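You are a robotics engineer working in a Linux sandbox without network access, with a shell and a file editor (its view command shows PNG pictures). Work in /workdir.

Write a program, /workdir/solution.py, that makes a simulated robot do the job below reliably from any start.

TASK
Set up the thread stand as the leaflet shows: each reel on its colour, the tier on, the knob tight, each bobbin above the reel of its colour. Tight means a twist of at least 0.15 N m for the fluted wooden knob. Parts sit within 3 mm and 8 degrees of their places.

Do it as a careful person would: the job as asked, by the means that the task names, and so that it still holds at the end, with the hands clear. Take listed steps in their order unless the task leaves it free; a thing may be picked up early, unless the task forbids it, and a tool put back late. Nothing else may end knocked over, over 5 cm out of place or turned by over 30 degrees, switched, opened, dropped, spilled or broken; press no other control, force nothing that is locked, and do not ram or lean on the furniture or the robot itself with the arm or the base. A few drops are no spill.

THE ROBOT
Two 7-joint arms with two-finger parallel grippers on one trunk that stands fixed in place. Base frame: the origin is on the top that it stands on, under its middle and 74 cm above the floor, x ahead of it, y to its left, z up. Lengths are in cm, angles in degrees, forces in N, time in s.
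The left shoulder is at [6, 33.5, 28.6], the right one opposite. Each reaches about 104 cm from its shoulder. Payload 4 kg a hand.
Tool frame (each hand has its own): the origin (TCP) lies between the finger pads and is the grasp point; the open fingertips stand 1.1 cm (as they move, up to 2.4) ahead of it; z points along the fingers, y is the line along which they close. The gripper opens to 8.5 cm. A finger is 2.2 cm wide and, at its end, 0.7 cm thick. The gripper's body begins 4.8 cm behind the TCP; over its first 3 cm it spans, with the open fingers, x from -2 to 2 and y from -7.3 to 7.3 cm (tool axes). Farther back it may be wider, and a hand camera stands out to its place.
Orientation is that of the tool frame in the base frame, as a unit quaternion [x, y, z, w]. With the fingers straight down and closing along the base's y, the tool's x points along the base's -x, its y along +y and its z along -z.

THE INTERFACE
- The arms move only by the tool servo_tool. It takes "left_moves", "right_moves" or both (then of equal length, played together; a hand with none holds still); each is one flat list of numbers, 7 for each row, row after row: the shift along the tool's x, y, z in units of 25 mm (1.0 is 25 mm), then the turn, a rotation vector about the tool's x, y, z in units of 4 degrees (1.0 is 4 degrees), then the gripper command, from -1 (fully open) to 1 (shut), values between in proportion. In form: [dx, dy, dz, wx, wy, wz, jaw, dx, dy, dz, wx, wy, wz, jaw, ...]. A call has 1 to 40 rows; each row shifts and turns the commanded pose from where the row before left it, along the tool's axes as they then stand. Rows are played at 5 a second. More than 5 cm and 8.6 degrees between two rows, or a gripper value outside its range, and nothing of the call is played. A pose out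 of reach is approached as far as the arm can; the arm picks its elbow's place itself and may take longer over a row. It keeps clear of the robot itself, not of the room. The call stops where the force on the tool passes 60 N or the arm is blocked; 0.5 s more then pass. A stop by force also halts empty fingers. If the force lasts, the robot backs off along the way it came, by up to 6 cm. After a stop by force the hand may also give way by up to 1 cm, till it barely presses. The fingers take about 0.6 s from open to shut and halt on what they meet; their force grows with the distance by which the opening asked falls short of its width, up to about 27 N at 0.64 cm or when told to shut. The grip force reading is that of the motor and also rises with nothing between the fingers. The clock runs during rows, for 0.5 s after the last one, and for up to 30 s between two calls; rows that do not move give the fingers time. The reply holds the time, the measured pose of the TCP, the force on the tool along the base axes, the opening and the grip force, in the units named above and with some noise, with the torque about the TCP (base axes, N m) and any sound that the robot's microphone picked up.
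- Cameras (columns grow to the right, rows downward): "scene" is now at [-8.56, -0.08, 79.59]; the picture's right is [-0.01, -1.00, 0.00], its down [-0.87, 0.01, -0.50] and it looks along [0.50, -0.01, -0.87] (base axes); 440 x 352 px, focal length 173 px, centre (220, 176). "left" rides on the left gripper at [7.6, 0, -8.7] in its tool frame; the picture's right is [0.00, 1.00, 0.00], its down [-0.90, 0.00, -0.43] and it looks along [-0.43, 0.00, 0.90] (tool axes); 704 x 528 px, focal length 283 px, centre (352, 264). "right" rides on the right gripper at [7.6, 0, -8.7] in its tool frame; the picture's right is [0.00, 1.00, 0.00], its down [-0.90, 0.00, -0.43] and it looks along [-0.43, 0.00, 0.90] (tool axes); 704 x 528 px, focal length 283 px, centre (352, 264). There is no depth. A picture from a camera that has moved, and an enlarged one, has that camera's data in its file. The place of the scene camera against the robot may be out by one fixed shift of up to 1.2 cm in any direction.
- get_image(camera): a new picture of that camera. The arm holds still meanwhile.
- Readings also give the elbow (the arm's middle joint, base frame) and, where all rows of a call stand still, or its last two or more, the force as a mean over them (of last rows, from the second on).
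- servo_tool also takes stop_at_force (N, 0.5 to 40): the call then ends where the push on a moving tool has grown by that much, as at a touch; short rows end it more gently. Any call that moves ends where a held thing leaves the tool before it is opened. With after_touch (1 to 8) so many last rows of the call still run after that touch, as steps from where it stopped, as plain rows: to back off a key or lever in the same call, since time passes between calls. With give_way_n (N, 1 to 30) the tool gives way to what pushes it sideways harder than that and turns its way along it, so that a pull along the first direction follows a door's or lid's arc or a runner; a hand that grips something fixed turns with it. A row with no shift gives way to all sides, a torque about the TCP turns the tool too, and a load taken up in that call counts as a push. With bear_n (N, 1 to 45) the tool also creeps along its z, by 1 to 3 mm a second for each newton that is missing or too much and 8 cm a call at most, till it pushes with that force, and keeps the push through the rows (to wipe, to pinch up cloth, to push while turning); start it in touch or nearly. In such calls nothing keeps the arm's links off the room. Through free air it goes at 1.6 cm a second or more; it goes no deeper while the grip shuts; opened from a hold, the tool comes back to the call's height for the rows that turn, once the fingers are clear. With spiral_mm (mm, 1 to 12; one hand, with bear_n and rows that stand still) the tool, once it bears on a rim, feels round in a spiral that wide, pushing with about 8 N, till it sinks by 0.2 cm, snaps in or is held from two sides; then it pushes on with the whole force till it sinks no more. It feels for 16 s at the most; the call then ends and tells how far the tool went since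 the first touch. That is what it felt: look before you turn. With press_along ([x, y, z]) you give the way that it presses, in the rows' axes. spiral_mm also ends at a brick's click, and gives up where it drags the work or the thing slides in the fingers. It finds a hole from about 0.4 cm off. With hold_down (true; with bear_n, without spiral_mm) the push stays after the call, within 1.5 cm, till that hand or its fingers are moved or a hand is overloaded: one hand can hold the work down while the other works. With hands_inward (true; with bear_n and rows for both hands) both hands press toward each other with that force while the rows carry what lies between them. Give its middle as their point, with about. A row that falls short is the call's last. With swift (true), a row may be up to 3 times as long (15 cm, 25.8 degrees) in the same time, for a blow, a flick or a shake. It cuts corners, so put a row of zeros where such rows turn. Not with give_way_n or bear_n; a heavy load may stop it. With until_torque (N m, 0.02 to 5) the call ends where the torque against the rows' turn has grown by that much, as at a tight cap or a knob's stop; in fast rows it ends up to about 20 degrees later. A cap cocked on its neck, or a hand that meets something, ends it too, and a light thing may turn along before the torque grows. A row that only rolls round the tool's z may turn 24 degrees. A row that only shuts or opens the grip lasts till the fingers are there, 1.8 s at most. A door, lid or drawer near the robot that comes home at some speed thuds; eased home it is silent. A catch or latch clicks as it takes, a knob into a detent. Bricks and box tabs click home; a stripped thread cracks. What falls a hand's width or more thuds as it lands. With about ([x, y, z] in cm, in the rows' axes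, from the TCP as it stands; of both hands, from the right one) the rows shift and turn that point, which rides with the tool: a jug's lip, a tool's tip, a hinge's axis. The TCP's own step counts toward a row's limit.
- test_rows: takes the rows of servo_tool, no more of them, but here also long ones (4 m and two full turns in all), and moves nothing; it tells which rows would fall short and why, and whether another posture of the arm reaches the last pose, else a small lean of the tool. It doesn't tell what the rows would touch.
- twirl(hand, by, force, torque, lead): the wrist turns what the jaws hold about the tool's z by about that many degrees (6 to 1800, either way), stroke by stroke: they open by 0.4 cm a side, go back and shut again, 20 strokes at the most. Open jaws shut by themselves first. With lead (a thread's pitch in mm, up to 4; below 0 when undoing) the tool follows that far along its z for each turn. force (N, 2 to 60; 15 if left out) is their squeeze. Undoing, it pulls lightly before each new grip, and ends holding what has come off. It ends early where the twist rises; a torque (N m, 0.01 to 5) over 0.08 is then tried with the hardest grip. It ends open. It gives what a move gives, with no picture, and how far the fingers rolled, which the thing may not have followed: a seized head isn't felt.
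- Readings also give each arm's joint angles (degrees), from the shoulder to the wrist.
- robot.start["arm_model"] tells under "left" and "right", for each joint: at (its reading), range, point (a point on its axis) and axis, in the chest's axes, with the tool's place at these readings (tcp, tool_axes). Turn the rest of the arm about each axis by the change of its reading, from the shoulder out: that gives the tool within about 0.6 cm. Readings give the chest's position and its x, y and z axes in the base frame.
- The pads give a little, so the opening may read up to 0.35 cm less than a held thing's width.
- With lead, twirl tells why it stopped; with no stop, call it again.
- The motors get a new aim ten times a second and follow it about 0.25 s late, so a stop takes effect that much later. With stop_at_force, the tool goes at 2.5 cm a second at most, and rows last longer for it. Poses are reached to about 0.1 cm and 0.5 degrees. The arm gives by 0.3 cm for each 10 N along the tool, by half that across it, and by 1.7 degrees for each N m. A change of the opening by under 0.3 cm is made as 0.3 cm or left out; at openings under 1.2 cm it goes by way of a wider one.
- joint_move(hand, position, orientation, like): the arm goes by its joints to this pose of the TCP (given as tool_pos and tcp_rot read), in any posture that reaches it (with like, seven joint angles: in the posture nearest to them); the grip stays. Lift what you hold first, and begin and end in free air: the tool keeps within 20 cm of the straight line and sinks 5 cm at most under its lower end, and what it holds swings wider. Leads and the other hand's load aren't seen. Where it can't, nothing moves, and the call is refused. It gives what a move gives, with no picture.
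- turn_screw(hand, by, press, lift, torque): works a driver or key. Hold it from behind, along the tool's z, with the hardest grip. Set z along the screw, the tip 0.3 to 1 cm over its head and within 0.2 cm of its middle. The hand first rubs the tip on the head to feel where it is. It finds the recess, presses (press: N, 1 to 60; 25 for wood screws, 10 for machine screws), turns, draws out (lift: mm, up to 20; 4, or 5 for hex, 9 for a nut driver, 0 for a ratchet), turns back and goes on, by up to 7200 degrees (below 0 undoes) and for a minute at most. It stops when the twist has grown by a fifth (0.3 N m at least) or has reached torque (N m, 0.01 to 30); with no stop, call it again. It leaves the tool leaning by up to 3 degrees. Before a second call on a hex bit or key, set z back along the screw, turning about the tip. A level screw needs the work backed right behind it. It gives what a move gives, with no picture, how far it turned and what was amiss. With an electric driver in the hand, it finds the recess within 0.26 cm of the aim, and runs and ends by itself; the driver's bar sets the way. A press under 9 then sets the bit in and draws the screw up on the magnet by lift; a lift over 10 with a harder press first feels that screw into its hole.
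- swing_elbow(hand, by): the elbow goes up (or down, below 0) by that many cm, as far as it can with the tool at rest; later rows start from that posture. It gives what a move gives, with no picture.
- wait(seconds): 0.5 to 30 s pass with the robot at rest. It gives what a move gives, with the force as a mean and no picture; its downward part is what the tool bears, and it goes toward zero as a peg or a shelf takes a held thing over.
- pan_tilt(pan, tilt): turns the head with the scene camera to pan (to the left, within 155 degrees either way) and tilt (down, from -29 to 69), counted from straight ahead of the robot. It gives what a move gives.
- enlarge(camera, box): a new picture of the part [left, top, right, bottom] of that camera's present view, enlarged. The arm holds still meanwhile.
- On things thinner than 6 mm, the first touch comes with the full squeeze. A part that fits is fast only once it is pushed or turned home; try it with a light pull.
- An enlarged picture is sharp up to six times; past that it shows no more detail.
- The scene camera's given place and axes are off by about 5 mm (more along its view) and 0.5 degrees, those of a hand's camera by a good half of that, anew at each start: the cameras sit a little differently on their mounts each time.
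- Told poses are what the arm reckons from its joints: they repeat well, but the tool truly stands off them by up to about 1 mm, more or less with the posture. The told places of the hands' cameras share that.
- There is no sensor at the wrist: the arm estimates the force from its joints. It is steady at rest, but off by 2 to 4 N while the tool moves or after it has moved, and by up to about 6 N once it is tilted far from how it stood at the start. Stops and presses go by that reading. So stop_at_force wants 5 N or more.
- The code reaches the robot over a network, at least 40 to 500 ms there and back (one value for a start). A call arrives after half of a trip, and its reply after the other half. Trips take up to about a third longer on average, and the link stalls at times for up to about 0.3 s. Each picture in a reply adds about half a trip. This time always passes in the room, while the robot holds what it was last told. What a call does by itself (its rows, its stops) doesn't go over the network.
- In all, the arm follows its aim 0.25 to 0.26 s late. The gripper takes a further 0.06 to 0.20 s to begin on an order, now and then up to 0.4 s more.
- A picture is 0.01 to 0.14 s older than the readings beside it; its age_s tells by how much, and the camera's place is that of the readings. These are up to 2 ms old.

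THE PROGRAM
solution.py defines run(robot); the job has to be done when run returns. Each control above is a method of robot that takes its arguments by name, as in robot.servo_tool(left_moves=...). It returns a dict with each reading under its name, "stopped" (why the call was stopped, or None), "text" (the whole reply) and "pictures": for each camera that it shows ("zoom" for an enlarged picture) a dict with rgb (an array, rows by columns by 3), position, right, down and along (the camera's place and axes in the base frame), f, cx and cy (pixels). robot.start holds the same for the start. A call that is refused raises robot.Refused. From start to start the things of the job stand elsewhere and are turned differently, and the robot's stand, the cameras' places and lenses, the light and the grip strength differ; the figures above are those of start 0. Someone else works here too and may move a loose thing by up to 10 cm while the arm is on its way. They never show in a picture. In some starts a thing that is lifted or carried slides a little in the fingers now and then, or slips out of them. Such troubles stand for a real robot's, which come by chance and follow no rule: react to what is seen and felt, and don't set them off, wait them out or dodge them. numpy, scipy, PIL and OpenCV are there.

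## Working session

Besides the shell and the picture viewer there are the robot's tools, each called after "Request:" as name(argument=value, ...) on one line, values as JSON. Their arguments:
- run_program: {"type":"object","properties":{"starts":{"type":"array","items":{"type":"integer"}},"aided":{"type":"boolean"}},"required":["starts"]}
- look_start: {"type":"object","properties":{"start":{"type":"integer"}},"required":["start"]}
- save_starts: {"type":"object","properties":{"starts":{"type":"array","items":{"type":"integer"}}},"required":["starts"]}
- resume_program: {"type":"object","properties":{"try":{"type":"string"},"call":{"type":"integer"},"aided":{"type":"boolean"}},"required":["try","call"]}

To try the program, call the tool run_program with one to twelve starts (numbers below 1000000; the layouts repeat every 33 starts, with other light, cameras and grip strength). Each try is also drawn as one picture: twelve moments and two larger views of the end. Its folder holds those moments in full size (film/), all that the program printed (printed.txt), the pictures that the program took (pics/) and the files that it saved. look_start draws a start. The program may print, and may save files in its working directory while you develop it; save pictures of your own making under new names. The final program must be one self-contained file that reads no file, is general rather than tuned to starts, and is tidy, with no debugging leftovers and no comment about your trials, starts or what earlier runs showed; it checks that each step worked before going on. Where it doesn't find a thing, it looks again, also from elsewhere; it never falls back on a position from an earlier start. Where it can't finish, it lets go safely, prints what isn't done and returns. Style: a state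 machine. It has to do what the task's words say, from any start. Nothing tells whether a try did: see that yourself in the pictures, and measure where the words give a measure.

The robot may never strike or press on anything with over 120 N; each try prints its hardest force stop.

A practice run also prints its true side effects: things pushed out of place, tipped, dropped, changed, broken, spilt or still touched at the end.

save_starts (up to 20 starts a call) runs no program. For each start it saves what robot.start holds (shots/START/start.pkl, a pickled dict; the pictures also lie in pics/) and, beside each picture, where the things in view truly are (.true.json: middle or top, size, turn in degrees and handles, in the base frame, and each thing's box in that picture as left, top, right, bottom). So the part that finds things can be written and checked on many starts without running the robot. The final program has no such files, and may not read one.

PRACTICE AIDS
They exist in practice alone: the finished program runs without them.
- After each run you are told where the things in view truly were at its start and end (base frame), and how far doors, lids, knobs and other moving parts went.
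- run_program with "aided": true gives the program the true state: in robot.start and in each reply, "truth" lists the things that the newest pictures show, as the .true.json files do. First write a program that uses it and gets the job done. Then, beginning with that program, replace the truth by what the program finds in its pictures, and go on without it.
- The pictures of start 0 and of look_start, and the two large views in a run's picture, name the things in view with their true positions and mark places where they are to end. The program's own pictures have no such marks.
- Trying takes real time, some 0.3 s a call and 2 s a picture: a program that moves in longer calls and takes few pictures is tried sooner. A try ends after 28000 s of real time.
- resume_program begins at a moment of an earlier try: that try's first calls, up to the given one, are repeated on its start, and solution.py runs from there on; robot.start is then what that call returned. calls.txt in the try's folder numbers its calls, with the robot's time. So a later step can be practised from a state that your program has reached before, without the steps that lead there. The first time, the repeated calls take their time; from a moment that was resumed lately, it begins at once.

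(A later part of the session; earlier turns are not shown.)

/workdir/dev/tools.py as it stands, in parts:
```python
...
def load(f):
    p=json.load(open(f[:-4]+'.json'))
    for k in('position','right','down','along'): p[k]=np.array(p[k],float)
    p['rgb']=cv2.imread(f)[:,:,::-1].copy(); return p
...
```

View /workdir/v/a.png

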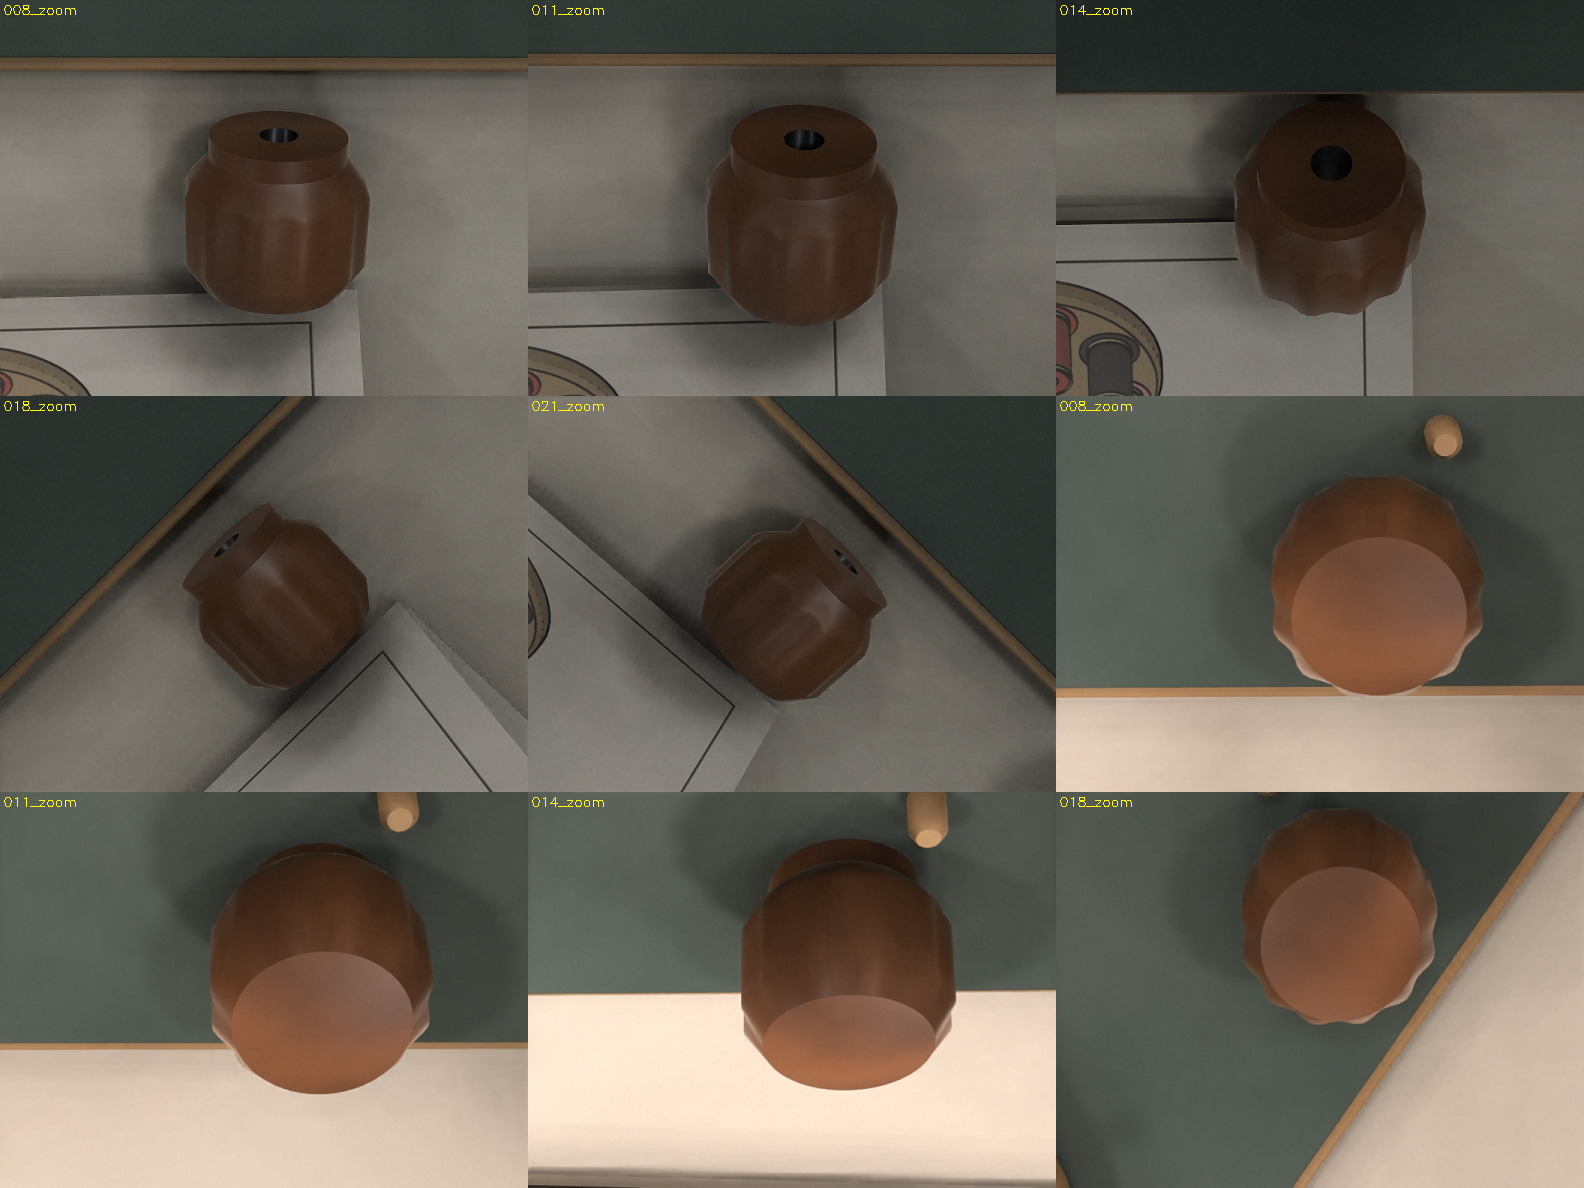

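```bash
cd /workdir; ls; ls dev src v runs; cat dev/tools.py; cat dev/measure.py; cat dev/collect1.py; cat solution.py | head -150
```

```text
dev
pics
runs
shots
solution.py
src
start0
v
dev:
base.py
collect1.py
mats.json
measure.py
mont.py
tools.py

runs:
002_start1
004_start0
005_start0
006_start0
007_start24
008_start0
008_start1
008_start10
008_start16
008_start17
008_start18
008_start2
008_start27
008_start3
008_start5
008_start6
008_start8
009_start0
009_start16

src:

v:
a.png
b.png
c.png
scenes0.png
scenes1.png
scenes2.png
import json,numpy as np,cv2
def load(f):
    p=json.load(open(f[:-4]+'.json'))
    for k in('position','right','down','along'): p[k]=np.array(p[k],float)
    p['rgb']=cv2.imread(f)[:,:,::-1].copy(); return p
def ray(p,u,v):
    d=p['along']+p['right']*(u-p['cx'])/p['f']+p['down']*(v-p['cy'])/p['f']; return d/np.linalg.norm(d)
def onz(p,u,v,z):
    d=ray(p,u,v); return p['position']+d*(z-p['position'][2])/d[2]
def tri(*obs):
    A=np.zeros((3,3));b=np.zeros(3)
    for p,u,v in obs:
        d=ray(p,u,v);M=np.eye(3)-np.outer(d,d);A+=M;b+=M@p['position']
    return np.linalg.solve(A,b)
def proj(p,P):
    d=np.asarray(P,float)-p['position'];z=d@p['along']
    return np.stack([p['cx']+p['f']*(d@p['right'])/z,p['cy']+p['f']*(d@p['down'])/z],-1)
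import sys; sys.path.insert(0,'dev')
from tools import *
from scipy.optimize import least_squares
from scipy.spatial.transform import Rotation as Rot
np.set_printoptions(precision=3,suppress=True,linewidth=200)
def cam(p,cal):
    A=np.array([p['right'],p['down'],p['along']]);q=dict(p)
    q['position']=p['position']+A.T@cal[:3];A=Rot.from_rotvec(cal[3:6]).as_matrix()@A
    q['right'],q['down'],q['along']=A
    if len(cal)>6:q['f']=p['f']*(1+cal[6])
    return q
def circ(c,r,n=48,a0=0,a1=360):
    a=np.radians(np.linspace(a0,a1,n,endpoint=False));e=np.stack([np.cos(a),np.sin(a),0*a],1)
    return np.array(c)+r*e,np.stack([-e[:,1],e[:,0],0*a],1)
def line(a,b,n=10):
    a,b=np.array(a,float),np.array(b,float);t=np.linspace(.12,.88,n)[:,None];return a+(b-a)*t,np.tile((b-a)/np.linalg.norm(b-a),(n,1))
def sides(c,r,z0,z1,eye,n=8):
    d=eye[:2]-np.array(c[:2]);D=np.linalg.norm(d);a=np.arctan2(d[1],d[0]);b=np.arccos(min(1,r/D));o=[]
    for s in(1,-1):
        e=np.array(c[:2])+r*np.array([np.cos(a+s*b),np.sin(a+s*b)]);o.append(line([*e,z0],[*e,z1],n))
    return o
def search(p,P,T,reach):
    uv=proj(p,P)-.5;t=proj(p,P+1e-3*T)-.5-uv;t/=np.linalg.norm(t,axis=1)[:,None];n=np.stack([-t[:,1],t[:,0]],1)
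    s=np.arange(-reach-1,reach+1.01,.5);im=np.sqrt(cv2.GaussianBlur(p['rgb'].astype(np.float32),(0,0),.7)+2)
    pr=0
    for k in(-1.5,0,1.5):
        g=(uv[:,None]+s[None,:,None]*n[:,None]+k*t[:,None]).astype(np.float32);pr=pr+cv2.remap(im,g[...,0],g[...,1],1,borderMode=cv2.BORDER_REPLICATE)/3
    G=np.linalg.norm(pr[:,2:]-pr[:,:-2],axis=2);ss=s[1:-1]
    i=np.clip((G*np.exp(-.5*(ss/reach)**2)).argmax(1),1,len(ss)-2);k=np.arange(len(i));a,b,c=G[k,i-1],G[k,i],G[k,i+1]
    off=ss[i]+.5*np.clip((a-c)/(2*(a-2*b+c)-1e-9),-1,1)
    ok=(b>.12)&(uv>3).all(1)&(uv[:,0]<700)&(uv[:,1]<524)
    return uv+off[:,None]*n,n,ok
def fit(model,par,free,pics,cal,reaches,calfree=True,draw=None):
    for reach in reaches:
        def cat(par,q): 
            c=model(par,q['position'],q);return np.vstack([a for a,b in c]),np.vstack([b for a,b in c])
        obs=[search(cam(p,cal),*cat(par,cam(p,cal)),reach) for p in pics]
        def un(x):
            q=dict(par);q.update(zip(free,x));return q,(x[len(free):] if calfree else cal)
        def res(x):
            q,c=un(x);r=[]
            for p,(e,n,ok) in zip(pics,obs):
                pp=cam(p,c);r.append((((proj(pp,cat(q,pp)[0])-.5-e)*n).sum(1))[ok])
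            if calfree:r.append(c/np.array([.3,.3,.3,.005,.005,.005,.005][:len(c)])*.5)
            return np.concatenate(r)
        x=np.r_[[par[k] for k in free],cal if calfree else []]
        r=least_squares(res,x,loss='cauchy',f_scale=max(.4,reach/6),x_scale='jac');par,cal=un(r.x)
    print({k:round(float(par[k]),3) for k in free},cal,'med',np.median(abs(r.fun)))
    if draw:
        o=[]
        for p in pics:
            q=cam(p,cal);im=p['rgb'][:,:,::-1].copy()
            for u,v in proj(q,cat(par,q)[0])-.5: cv2.circle(im,(int(u*16),int(v*16)),16,(255,255,0),-1,cv2.LINE_AA,4)
            o.append(im)
        while len(o)%2:o.append(o[0]*0)
        cv2.imwrite(draw,np.vstack([np.hstack(o[i:i+2]) for i in range(0,len(o),2)][:2]))
    return par,cal
L=lambda n:load('runs/005_start0/pics/'+n+'.png')
import numpy as np, cv2, pickle
from scipy.spatial.transform import Rotation as Rot
def frame(h,t):
    h,t=np.radians([h,t]);x=np.array([np.cos(h),np.sin(h),0]);z=np.array([0,0,-1.]);y=np.cross(z,x)
    return np.array([x*np.cos(t)-z*np.sin(t),y,z*np.cos(t)+x*np.sin(t)]).T
def wrap(a): return (a+180)%360-180
SH={'left':np.array([6,33.5,28.6]),'right':np.array([6,-33.5,28.6])}
def az(h,p): return np.degrees(np.arctan2(p[1]-SH[h][1],p[0]-SH[h][0]))
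def proj(pic,P):
    d=np.asarray(P,float)-pic['position']; z=d@pic['along']
    return np.stack([pic['cx']+pic['f']*(d@pic['right'])/z, pic['cy']+pic['f']*(d@pic['down'])/z, z],-1)
class B:
    def __init__(s,robot): s.robot=robot; s.r=robot.start; s.jaw={'left':-1,'right':-1}
    def state(s,h):
        p=np.array(s.r[h+'_tool_pos']);R=Rot.from_quat(s.r[h+'_tcp_rot']).as_matrix()
        hd=np.degrees(np.arctan2(R[0,1],-R[1,1]));a=az(h,p)
        return p,R,a+wrap(hd-a),np.degrees(np.arctan2(R[2,0],-R[2,2]))
    def go(s,h,p1,hd,t,jaw=None):
        if jaw is not None: s.jaw[h]=jaw
        p,R,h0,t0=s.state(h);p1=np.array(p1,float);a=az(h,p1);hd=a+wrap(hd-a)
        n=int(max(1,np.ceil(np.linalg.norm(p1-p)/3.5),np.ceil(np.hypot(hd-h0,t-t0)/7.5)));rows=[];p0=p.copy()
        for i in range(1,n+1):
            f=i/n;pn=p0+(p1-p0)*f;Rn=frame(h0+(hd-h0)*f,t0+(t-t0)*f)
            rows.append(list(R.T@(pn-p)/2.5)+list(np.degrees(Rot.from_matrix(R.T@Rn).as_rotvec())/4)+[s.jaw[h]]);p,R=pn,Rn
        rows.append([0]*6+[s.jaw[h]])
        for i in range(0,len(rows),40):
            s.r=s.robot.servo_tool(**{h+'_moves':[float(x) for r in rows[i:i+40] for x in r]})
        p,R,h0,t0=s.state(h)
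        print('go',h,np.round(p1,1),round(hd),t,'err',np.round(p-p1,2),round(h0-hd,1),round(t0-t,1),s.r['stopped'],s.r[h+'_joint angles'],s.r[h+'_elbow'])
    def home(s,h):
        sg=1 if h=='left' else -1
        p,R,h0,t0=s.state(h)
        rows=[0,0,-min(42-p[2],4.5)/2.5,0,0,0,-1]
        n=int(np.ceil((42-p[2])/4));rows=[0,0,-(42-p[2])/n/2.5,0,0,0,-1]*n
        s.r=s.robot.servo_tool(**{h+'_moves':[float(x) for x in rows]})
        try:
            s.r=s.robot.joint_move(hand=h,position=[42,sg*48,40],orientation=[float(x) for x in Rot.from_matrix(frame(sg*22,0)).as_quat()],like=[-22,10,0,80,0,90,0])
        except s.robot.Refused as e: print('refused',e)
        print('home',h,s.r['time_s'],s.r[h+'_tool_pos'],s.r[h+'_joint angles'],s.r['stopped'])
def find_mat(p):
    xs=np.arange(-10,130,1.);ys=np.arange(-90,90,1.)
    X,Y=np.meshgrid(xs,ys); uv=proj(p,np.stack([X,Y,X*0+1.1],-1)).astype(np.float32)-0.5
    o=cv2.remap(p['rgb'],uv[...,0],uv[...,1],cv2.INTER_LINEAR,borderValue=(110,100,90)).astype(np.float32)
    L=np.log(o+4); g=L[...,1]-L[...,0]; v=L.mean(2);best=None
    X,Y=np.meshgrid(np.arange(-40,41.),np.arange(-40,41.))
    for a in range(0,180,2):
        c,sn=np.cos(np.radians(a)),np.sin(np.radians(a))
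        dd=np.maximum(abs(X*c+Y*sn)-31.15,abs(-X*sn+Y*c)-13.4)
        ins=np.clip(0.5-dd,0,1)*(dd>-4);ring=np.clip(dd+0.5,0,1)*(dd<4)
        sc=cv2.filter2D(3*np.clip(g,-.1,.3)-np.maximum(v,3.8),-1,(ins/ins.sum()-ring/ring.sum()).astype(np.float32))
        i=np.unravel_index(sc.argmax(),sc.shape)
        if best is None or sc[i]>best[0]: best=(sc[i],xs[i[1]],ys[i[0]],a)
    return best
def zoom(robot,h,P,rad,pic=None):
    pic=pic or robot.get_image(camera=h)['pictures'][h]
    u,v,z=proj(pic,P); w=min(264,max(rad*pic['f']/z,44))
    u=np.clip(u,w*4/3,704-w*4/3);v=np.clip(v,w,528-w)
    robot.enlarge(camera=h,box=[int(round(x)) for x in [u-w*4/3,v-w,u+w*4/3,v+w]])
    return pic
import numpy as np, cv2, pickle
from scipy.spatial.transform import Rotation as Rot
def frame(h,t):
    h,t=np.radians([h,t]);x=np.array([np.cos(h),np.sin(h),0]);z=np.array([0,0,-1.]);y=np.cross(z,x)
    return np.array([x*np.cos(t)-z*np.sin(t),y,z*np.cos(t)+x*np.sin(t)]).T
def wrap(a): return (a+180)%360-180
SH={'left':np.array([6,33.5,28.6]),'right':np.array([6,-33.5,28.6])}
def az(h,p): return np.degrees(np.arctan2(p[1]-SH[h][1],p[0]-SH[h][0]))
def proj(pic,P):
    d=np.asarray(P,float)-pic['position']; z=d@pic['along']
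    return np.stack([pic['cx']+pic['f']*(d@pic['right'])/z, pic['cy']+pic['f']*(d@pic['down'])/z, z],-1)
class B:
    def __init__(s,robot): s.robot=robot; s.r=robot.start; s.jaw={'left':-1,'right':-1}
    def state(s,h):
        p=np.array(s.r[h+'_tool_pos']);R=Rot.from_quat(s.r[h+'_tcp_rot']).as_matrix()
        hd=np.degrees(np.arctan2(R[0,1],-R[1,1]));a=az(h,p)
        return p,R,a+wrap(hd-a),np.degrees(np.arctan2(R[2,0],-R[2,2]))
    def go(s,h,p1,hd,t,jaw=None):
        if jaw is not None: s.jaw[h]=jaw
        p,R,h0,t0=s.state(h);p1=np.array(p1,float);a=az(h,p1);hd=a+wrap(hd-a)
        n=int(max(1,np.ceil(np.linalg.norm(p1-p)/3.5),np.ceil(np.hypot(hd-h0,t-t0)/7.5)));rows=[];p0=p.copy()
        for i in range(1,n+1):
            f=i/n;pn=p0+(p1-p0)*f;Rn=frame(h0+(hd-h0)*f,t0+(t-t0)*f)
            rows.append(list(R.T@(pn-p)/2.5)+list(np.degrees(Rot.from_matrix(R.T@Rn).as_rotvec())/4)+[s.jaw[h]]);p,R=pn,Rn
        rows.append([0]*6+[s.jaw[h]])
        for i in range(0,len(rows),40):
            s.r=s.robot.servo_tool(**{h+'_moves':[float(x) for r in rows[i:i+40] for x in r]})
        p,R,h0,t0=s.state(h)
        print('go',h,np.round(p1,1),round(hd),t,'err',np.round(p-p1,2),round(h0-hd,1),round(t0-t,1),s.r['stopped'],s.r[h+'_joint angles'],s.r[h+'_elbow'])
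    def home(s,h):
        sg=1 if h=='left' else -1
        p,R,h0,t0=s.state(h)
        rows=[0,0,-min(42-p[2],4.5)/2.5,0,0,0,-1]
        n=int(np.ceil((42-p[2])/4));rows=[0,0,-(42-p[2])/n/2.5,0,0,0,-1]*n
        s.r=s.robot.servo_tool(**{h+'_moves':[float(x) for x in rows]})
        try:
            s.r=s.robot.joint_move(hand=h,position=[42,sg*48,40],orientation=[float(x) for x in Rot.from_matrix(frame(sg*22,0)).as_quat()],like=[-22,10,0,80,0,90,0])
        except s.robot.Refused as e: print('refused',e)
        print('home',h,s.r['time_s'],s.r[h+'_tool_pos'],s.r[h+'_joint angles'],s.r['stopped'])
def find_mat(p):
    xs=np.arange(-10,130,1.);ys=np.arange(-90,90,1.)
    X,Y=np.meshgrid(xs,ys); uv=proj(p,np.stack([X,Y,X*0+1.1],-1)).astype(np.float32)-0.5
    o=cv2.remap(p['rgb'],uv[...,0],uv[...,1],cv2.INTER_LINEAR,borderValue=(110,100,90)).astype(np.float32)
    L=np.log(o+4); g=L[...,1]-L[...,0]; v=L.mean(2);best=None
    X,Y=np.meshgrid(np.arange(-40,41.),np.arange(-40,41.))
    for a in range(0,180,2):
        c,sn=np.cos(np.radians(a)),np.sin(np.radians(a))
        dd=np.maximum(abs(X*c+Y*sn)-31.15,abs(-X*sn+Y*c)-13.4)
        ins=np.clip(0.5-dd,0,1)*(dd>-4);ring=np.clip(dd+0.5,0,1)*(dd<4)
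        sc=cv2.filter2D(3*np.clip(g,-.1,.3)-np.maximum(v,3.8),-1,(ins/ins.sum()-ring/ring.sum()).astype(np.float32))
        i=np.unravel_index(sc.argmax(),sc.shape)
        if best is None or sc[i]>best[0]: best=(sc[i],xs[i[1]],ys[i[0]],a)
    return best
def zoom(robot,h,P,rad,pic=None):
    pic=pic or robot.get_image(camera=h)['pictures'][h]
    u,v,z=proj(pic,P); w=min(264,max(rad*pic['f']/z,44))
    u=np.clip(u,w*4/3,704-w*4/3);v=np.clip(v,w,528-w)
    robot.enlarge(camera=h,box=[int(round(x)) for x in [u-w*4/3,v-w,u+w*4/3,v+w]])
    return pic
def run(robot):
    b=B(robot)
    b.home('right')
    s0=abs(robot.start['left_tool_pos'][0]-42.15)<.1
    K=np.array([25.7,2.4,1.6]) if s0 else np.array([41.7,-3.8,2.5])
    views=[(-45,0,13),(-45,-20,15),(-45,-40,11),(-90,10,16),(0,10,16)] if s0 else [(0,0,13),(0,-25,14),(0,-45,14),(-60,-15,18)]
    b.go('right',[K[0]+5,K[1]-5,36],-45 if s0 else 0,0)
    for hd,t,z in views:
        o=1+max(0,-t-20)*.2;b.go('right',[K[0]+o,K[1]-(o if s0 else 0),z],hd,t)
        zoom(robot,'right',K,2.6)
```

```bash
cd /workdir; ls runs/009_start0/pics runs/009_start16/pics; cat runs/009_start0/printed.txt | head -40; cat shots/0/pics/000_scene.true.json | head -80
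```

```text
runs/009_start0/pics:
000_left.json
000_left.png
000_right.json
000_right.png
000_scene.json
000_scene.png
007_right.json
007_right.png
008_zoom.json
008_zoom.png
010_right.json
010_right.png
011_zoom.json
011_zoom.png
013_right.json
013_right.png
014_zoom.json
014_zoom.png
017_right.json
017_right.png
018_zoom.json
018_zoom.png
020_right.json
020_right.png
021_zoom.json
021_zoom.png

runs/009_start16/pics:
000_left.json
000_left.png
000_right.json
000_right.png
000_scene.json
000_scene.png
007_right.json
007_right.png
008_zoom.json
008_zoom.png
010_right.json
010_right.png
011_zoom.json
011_zoom.png
013_right.json
013_right.png
014_zoom.json
014_zoom.png
017_right.json
017_right.png
018_zoom.json
018_zoom.png
home right 9.3 [41.97, -47.97, 39.99] [-24.6, 10.5, -2.3, 77.7, 0.5, 92.0, 0.6] None
go right [30.7 -2.6 36. ] -45 0 err [0.25 0.12 0.  ] -0.4 0.2 None [25.7, 13.6, -32.6, 83.4, 7.5, 85.1, -103.6] [14.92, -29.4, 69.59]
go right [26.7  1.4 13. ] -45 0 err [0.02 0.   0.05] 0.1 -0.1 None [39.2, 28.5, -27.0, 109.5, 17.5, 45.8, -120.7] [21.69, -20.9, 65.71]
go right [26.7  1.4 15. ] -45 -20 err [ 0.05  0.02 -0.02] 0.2 0.2 None [13.6, 31.4, -42.5, 110.9, 1.3, 42.7, -97.1] [27.1, -28.61, 64.69]
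go right [30.7 -2.6 11. ] -45 -40 err [-0.03 -0.03  0.01] -0.3 -0.4 None [-9.6, 50.5, -50.1, 110.3, -4.1, 42.7, -73.2] [37.61, -39.1, 55.69]
go right [26.7  1.4 16. ] -90 10 err [0.02 0.02 0.02] 0.1 0.3 None [63.9, 28.4, 2.1, 99.1, 4.4, 61.7, -154.3] [15.27, -15.3, 65.62]
go right [26.7  1.4 16. ] 0 10 err [ 0.01  0.04 -0.03] -0.1 -0.1 None [52.8, 21.8, -16.9, 112.1, 21.8, 45.3, -83.6] [15.78, -21.11, 67.71]
{"time_s": 0.0, "things": [{"name": "thread stand base", "centre": [51.8, 10.5, 6.8], "size": [16.6, 16.6, 11.3], "yaw": 45.0, "tilt": 0, "foot_top_z": [1.1, 12.4], "box": [184, 139, 214, 166]}, {"name": "bobbin tier", "centre": [66.7, 26.9, 2.4], "size": [12.4, 12.4, 2.5], "yaw": -133.0, "tilt": 0, "foot_top_z": [1.1, 3.6], "box": [163, 126, 184, 142]}, {"name": "red cotton reel", "centre": [42.9, -1.9, 3.3], "size": [2.7, 2.6, 4.4], "yaw": 45.0, "tilt": 0, "foot_top_z": [1.1, 5.5], "box": [219, 160, 224, 168]}, {"name": "red wound bobbin", "centre": [76.2, 35.8, 0.6], "size": [2.1, 2.0, 1.2], "yaw": 47.0, "tilt": 0, "foot_top_z": [0.0, 1.2]}, {"name": "orange cotton reel", "centre": [67.7, 3.2, 3.3], "size": [2.7, 2.6, 4.4], "yaw": -23.0, "tilt": 0, "foot_top_z": [1.1, 5.5], "box": [210, 126, 215, 134]}, {"name": "orange wound bobbin", "centre": [59.0, 19.1, 1.7], "size": [2.1, 2.0, 1.2], "yaw": 87.0, "tilt": 0, "foot_top_z": [1.1, 2.3]}, {"name": "yellow cotton reel", "centre": [45.4, 22.3, 1.3], "size": [2.7, 2.6, 4.4], "yaw": -130.0, "tilt": 90, "foot_top_z": [0.0, 2.6], "box": [172, 158, 182, 167]}, {"name": "yellow wound bobbin", "centre": [61.0, -3.2, 1.7], "size": [2.1, 2.0, 1.2], "yaw": 153.0, "tilt": 0, "foot_top_z": [1.1, 2.3]}, {"name": "green cotton reel", "centre": [40.8, -19.0, 3.3], "size": [2.7, 2.6, 4.4], "yaw": 149.0, "tilt": 0, "foot_top_z": [1.1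, 5.5], "box": [251, 163, 258, 171]}, {"name": "green wound bobbin", "centre": [74.4, 16.2, 1.7], "size": [2.1, 2.0, 1.2], "yaw": 147.0, "tilt": 0, "foot_top_z": [1.1, 2.3]}, {"name": "blue cotton reel", "centre": [30.5, -11.6, 3.3], "size": [2.7, 2.6, 4.4], "yaw": 36.0, "tilt": 0, "foot_top_z": [1.1, 5.5], "box": [239, 180, 245, 189]}, {"name": "blue wound bobbin", "centre": [81.8, 28.0, 0.6], "size": [2.1, 2.0, 1.2], "yaw": -18.0, "tilt": 180, "foot_top_z": [0.0, 1.2]}, {"name": "purple cotton reel", "centre": [20.6, -5.9, 2.2], "size": [2.7, 2.6, 4.4], "yaw": -24.0, "tilt": 0, "foot_top_z": [0.0, 4.4], "box": [228, 200, 234, 209]}, {"name": "purple wound bobbin", "centre": [68.1, 13.5, 1.7], "size": [2.1, 2.0, 1.2], "yaw": -106.0, "tilt": 0, "foot_top_z": [1.1, 2.3]}, {"name": "pink cotton reel", "centre": [34.7, 5.0, 3.3], "size": [2.7, 2.6, 4.4], "yaw": 101.0, "tilt": 0, "foot_top_z": [1.1, 5.5], "box": [205, 173, 211, 182]}, {"name": "pink wound bobbin", "centre": [59.0, -0.2, 1.7], "size": [2.1, 2.0, 1.2], "yaw": -136.0, "tilt": 0, "foot_top_z": [1.1, 2.3]}]}
```

```bash
cd /workdir; python dev/mont.py v/a.png 3 0.75 runs/009_start0/pics/*_zoom.png runs/009_start16/pics/*_zoom.png; cat dev/mont.py
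```

```text
import sys,cv2,numpy as np
out=sys.argv[1]; cols=int(sys.argv[2]); sc=float(sys.argv[3]); fs=sys.argv[4:]
ims=[]
for f in fs:
    im=cv2.imread(f); im=cv2.resize(im,(int(704*sc),int(528*sc)),interpolation=cv2.INTER_AREA)
    cv2.putText(im,f.split('/')[-1][:-4],(3,14),0,0.45,(0,255,255),1); ims.append(im)
while len(ims)%cols: ims.append(ims[0]*0)
cv2.imwrite(out,np.vstack([np.hstack(ims[i:i+cols]) for i in range(0,len(ims),cols)]))
```

View /workdir/v/a.png

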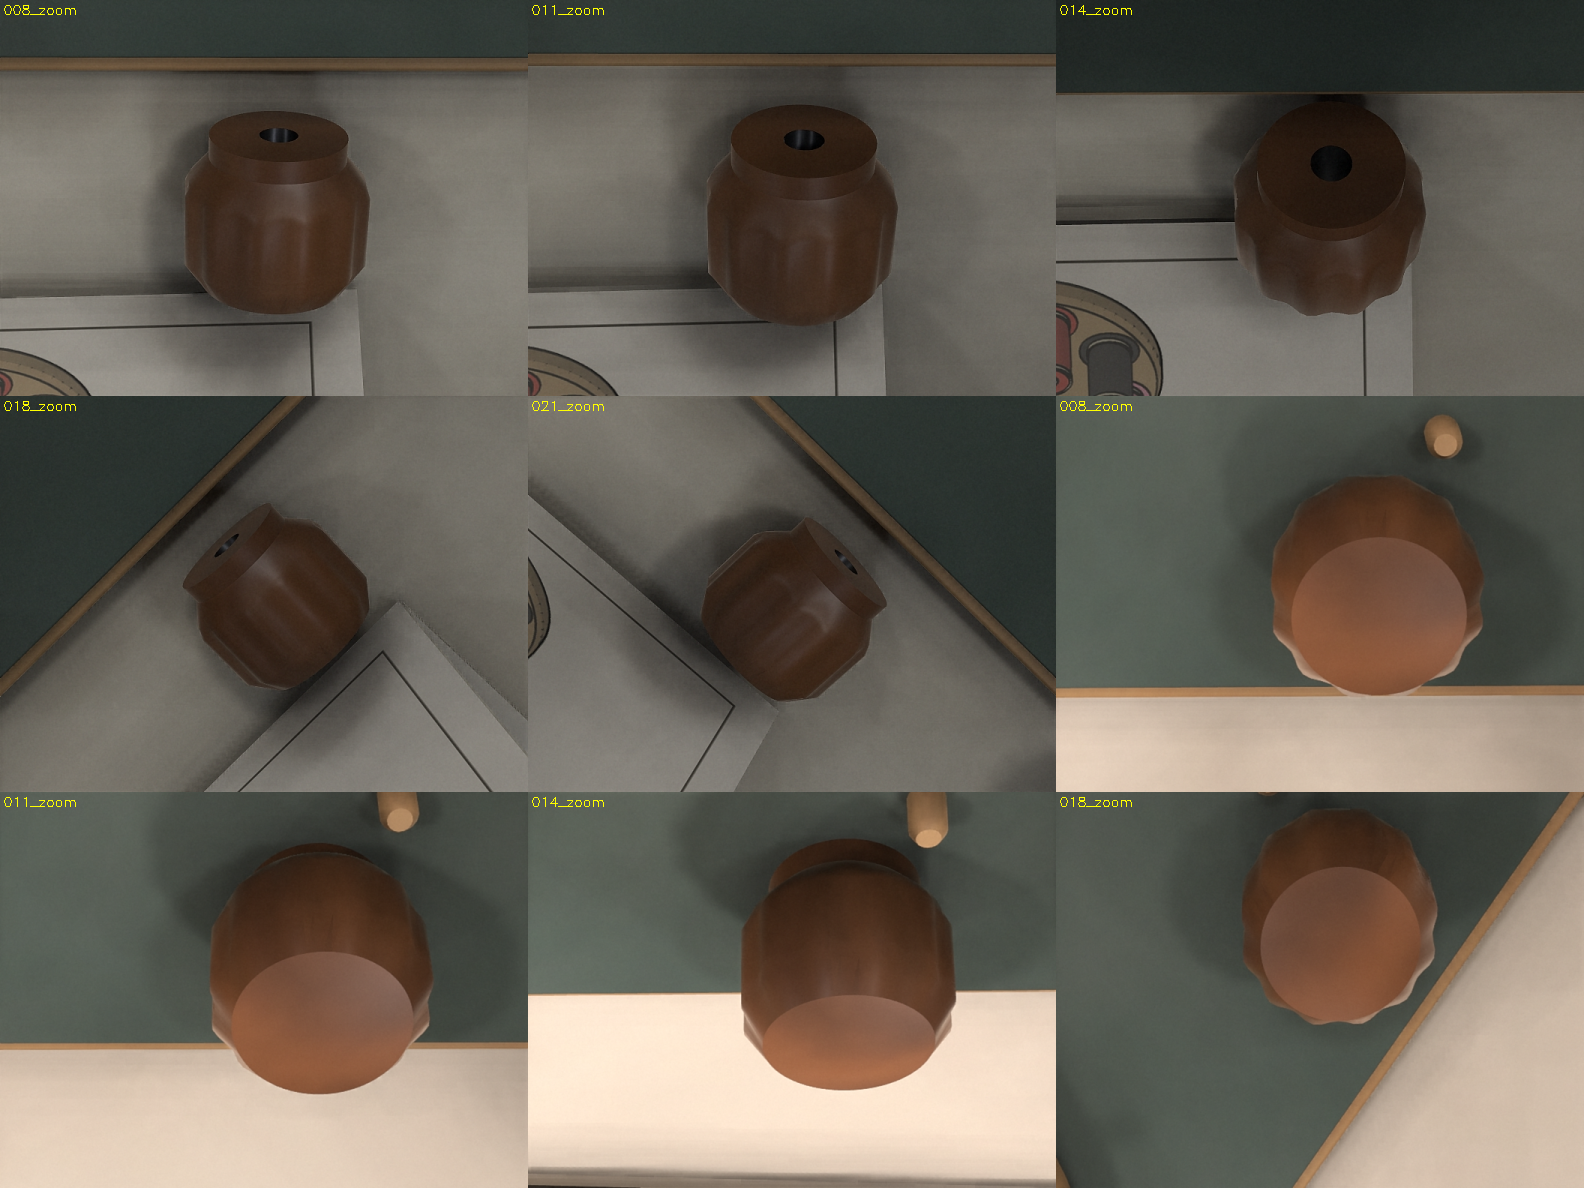

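```bash
cd /workdir; cat > /tmp/a.py <<'E'
import json,numpy as np,glob
mats=json.load(open('dev/mats.json'))
for s in range(33):
    T={}
    for c in('scene','left','right'):
        for t in json.load(open(f'shots/{s}/pics/000_{c}.true.json'))['things']: T[t['name']]=t
    b=T.get('thread stand base');t=T.get('bobbin tier')
    d=lambda p:(round(np.hypot(p[0]-6,p[1]-33.5)),round(np.hypot(p[0]-6,p[1]+33.5)))
    odd=[(n.split()[0][:3]+n.split()[-1][0],v['tilt'],v['foot_top_z'][0]) for n,v in T.items() if v['tilt'] not in(0,180)]
    far=max(min(d(v['centre'])) for v in T.values())
    near=min(min(d(v['centre'])) for v in T.values())
    print(s,b and (b['centre'][:2],b['yaw'],b['foot_top_z'][0],d(b['centre'])),t and (t['centre'][:2],t['tilt'],t['foot_top_z'][0],d(t['centre'])),far,near,odd)
E
python /tmp/a.py; cat dev/mats.json | head -c 1500
```

```text
0 ([51.8, 10.5], 45.0, 1.1, (51, 64)) ([66.7, 26.9], 0, 1.1, (61, 86)) 76 31 [('yelr', 90, 0.0)]
1 ([49.2, 4.0], 90.0, 1.1, (52, 57)) ([44.8, 26.9], 0, 1.1, (39, 72)) 65 30 [('orar', 90, -0.6), ('yelr', 90, -0.4), ('purr', 90, 0.0), ('pinb', 43, -0.3)]
2 ([49.2, -6.0], 90.0, 1.1, (59, 51)) ([46.4, 14.5], 0, 1.1, (45, 63)) 64 31 [('yelr', 90, 0.0), ('pinb', 46, -0.2)]
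3 ([51.9, 8.0], 9.0, 1.1, (53, 62)) ([46.4, 29.5], 0, 1.1, (41, 75)) 63 38 [('grer', 90, -0.4), ('purb', 45, -0.1)]
4 ([49.2, 24.0], 90.0, 1.1, (44, 72)) ([46.4, 44.5], 0, 1.1, (42, 88)) 65 33 []
5 ([49.5, 9.9], 126.0, 1.1, (49, 61)) ([64.3, 26.9], 0, 1.1, (59, 84)) 78 27 []
6 ([51.8, 10.5], 45.0, 1.1, (51, 64)) ([66.3, 19.4], 0, 1.1, (62, 80)) 79 31 [('orar', 90, -0.6), ('greb', 90, -0.3)]
7 ([49.2, -6.0], 90.0, 1.1, (59, 51)) ([46.4, 14.5], 0, 1.1, (45, 63)) 66 28 [('orar', 90, -0.4)]
8 ([49.2, 9.0], 90.0, 1.1, (50, 61)) ([44.4, 30.9], 0, 1.1, (38, 75)) 65 31 [('yelb', 43, -0.2), ('grer', 90, -0.4), ('purr', 90, -0.4)]
9 ([49.2, 4.0], 90.0, 1.1, (52, 57)) ([46.4, 24.5], 0, 1.1, (41, 71)) 66 37 [('purb', 42, -0.2)]
10 ([49.2, -6.0], 90.0, 1.1, (59, 51)) ([43.4, 18.7], 0, 1.1, (40, 64)) 66 31 [('grer', 90, -0.4), ('purr', 90, -0.6), ('pinb', 90, -0.4)]
11 ([44.7, 3.4], 45.0, 1.1, (49, 53)) ([57.2, 19.9], 0, 1.1, (53, 74)) 75 18 []
12 ([49.2, 14.0], 90.0, 1.1, (47, 64)) ([46.4, 34.5], 0, 1.1, (40, 79)) 64 34 []
13 ([48.8, 1.6], 6.0, 1.1, (53, 55)) ([44.2, 26.8], 0, 1.1, (39, 71)) 64 31 []
14 ([49.6, 13.4], 92.0, 1.1, (48, 64)) ([44.2, 31.2], 0, 1.1, (38, 75)) 63 38 [('greb', 46, 0.0)]
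15 ([51.8, 10.5], 45.0, 1.1, (51, 64)) ([62.2, 29.1], 0, 1.1, (56, 84)) 74 34 [('redb', 90, 0.0)]
16 ([49.2, 9.0], 90.0, 1.1, (50, 61)) ([43.2, 30.7], 0, 1.1, (37, 74)) 67 33 [('redb', 39, -0.3), ('orab', 90, -0.3), ('yelb', 90, -0.3), ('grer', 90, 0.0), ('purr', 90, -0.6)]
17 ([46.1, -4.8], 135.0, 1.1, (55, 49)) ([29.6, 7.7], 0, 1.1, (35, 47)) 72 22 [('yelr', 90, -0.4), ('yelb', 90, -0.4)]
18 ([63.9, -18.1], -180.0, 1.1, (78, 60)) ([83.9, -13.9], 0, 1.1, (91, 80)) 99 26 [('purr', 90, 0.0), ('pinr', 90, -0.4)]
19 ([49.2, 14.0], 90.0, 1.1, (47, 64)) ([46.2, 38.4], 0, 1.1, (40, 82)) 64 37 [('orar', 90, -0.4), ('grer', 90, -0.4), ('pinb', 90, 0.0)]
20 ([49.2, 9.0], 90.0, 1.1, (50, 61)) ([44.1, 34.1], 0, 1.1, (38, 78)) 65 34 [('yelb', 90, -0.4)]
21 ([44.2, 9.0], 90.0, 1.1, (45, 57)) ([41.4, 29.5], 0, 1.1, (36, 72)) 61 32 [('orar', 79, -0.3), ('purr', 90, -0.4)]
22 ([47.4, -1.8], -139.0, 1.1, (54, 52)) ([54.3, 19.0], 0, 1.1, (50, 71)) 76 22 [('yelr', 90, -0.4), ('blub', 90, -0.3), ('purr', 90, -0.6)]
23 ([49.2, -6.0], 90.0, 1.1, (59, 51)) ([44.2, 12.8], 0, 1.1, (43, 60)) 65 38 [('yelb', 90, -0.4), ('grer', 90, -0.6)]
24 ([49.2, 4.0], 90.0, 1.1, (52, 57)) ([46.4, 24.5], 0, 1.1, (41, 71)) 65 32 [('yelb', 45, 0.0)]
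25 ([51.8, 10.5], 45.0, 1.1, (51, 64)) ([64.3, 26.9], 0, 1.1, (59, 84)) 75 33 [('redb', 47, -0.2), ('orab', 51, -0.3)]
26 ([49.2, -6.0], 90.0, 1.1, (59, 51)) ([46.4, 14.5], 0, 1.1, (45, 63)) 66 35 [('orar', 90, 0.0), ('yelb', 47, 0.0), ('grer', 90, -0.4), ('blub', 45, 0.0), ('purr', 90, 0.0)]
27 ([64.0, -19.2], 0.0, 1.1, (78, 60)) ([85.7, -15.6], 0, 1.1, (94, 82)) 95 28 [('orab', 43, -0.2), ('pinb', 90, -0.4)]
28 ([49.2, -6.0], 90.0, 1.1, (59, 51)) ([46.4, 10.2], 0, 1.1, (47, 60)) 67 30 [('orab', 90, -0.4), ('yelr', 90, -0.6), ('grer', 90, 0.0)]
29 ([47.8, 1.5], 99.0, 1.1, (53, 55)) ([46.8, 20.4], 0, 1.1, (43, 68)) 65 34 [('grer', 90, -0.4)]
30 ([49.2, 14.0], 90.0, 1.1, (47, 64)) ([45.4, 31.7], 0, 1.1, (39, 76)) 64 39 [('grer', 90, -0.4), ('blub', 41, -0.3), ('purb', 46, -0.3)]
31 ([51.8, 10.5], 45.0, 1.1, (51, 64)) ([64.3, 26.9], 0, 1.1, (59, 84)) 83 33 [('grer', 90, -0.4)]
32 ([42.9, 9.8], 91.0, 1.1, (44, 57)) ([37.5, 29.3], 0, 1.1, (32, 70)) 60 29 [('pinb', 90, 0.0)]
{"0": [53.0, 9.0, 44], "1": [51.0, 4.0, 90], "2": [52.0, -7.0, 90], "3": [51.0, 10.0, 90], "4": [51.0, 24.0, 90], "5": [54.0, 9.0, 46], "6": [54.0, 7.0, 44], "7": [50.0, -6.0, 90], "8": [51.0, 8.0, 90], "9": [52.0, 4.0, 92], "10": [53.0, -5.0, 90], "11": [47.0, 1.0, 44], "12": [52.0, 14.0, 90], "13": [51.0, 4.0, 90], "14": [51.0, 14.0, 92], "15": [53.0, 9.0, 46], "16": [52.0, 9.0, 90], "17": [48.0, -4.0, 134], "18": [66.0, -21.0, 2], "19": [52.0, 15.0, 90], "20": [50.0, 9.0, 90], "21": [48.0, 10.0, 90], "22": [47.0, 2.0, 46], "23": [52.0, -5.0, 90], "24": [52.0, 5.0, 90], "25": [53.0, 9.0, 46], "26": [-10.0, 40.0, 90], "27": [65.0, -23.0, 0], "28": [51.0, -5.0, 90], "29": [52.0, 3.0, 92], "30": [53.0, 14.0, 90], "31": [54.0, 9.0, 46], "32": [46.0, 9.0, 90]}
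```

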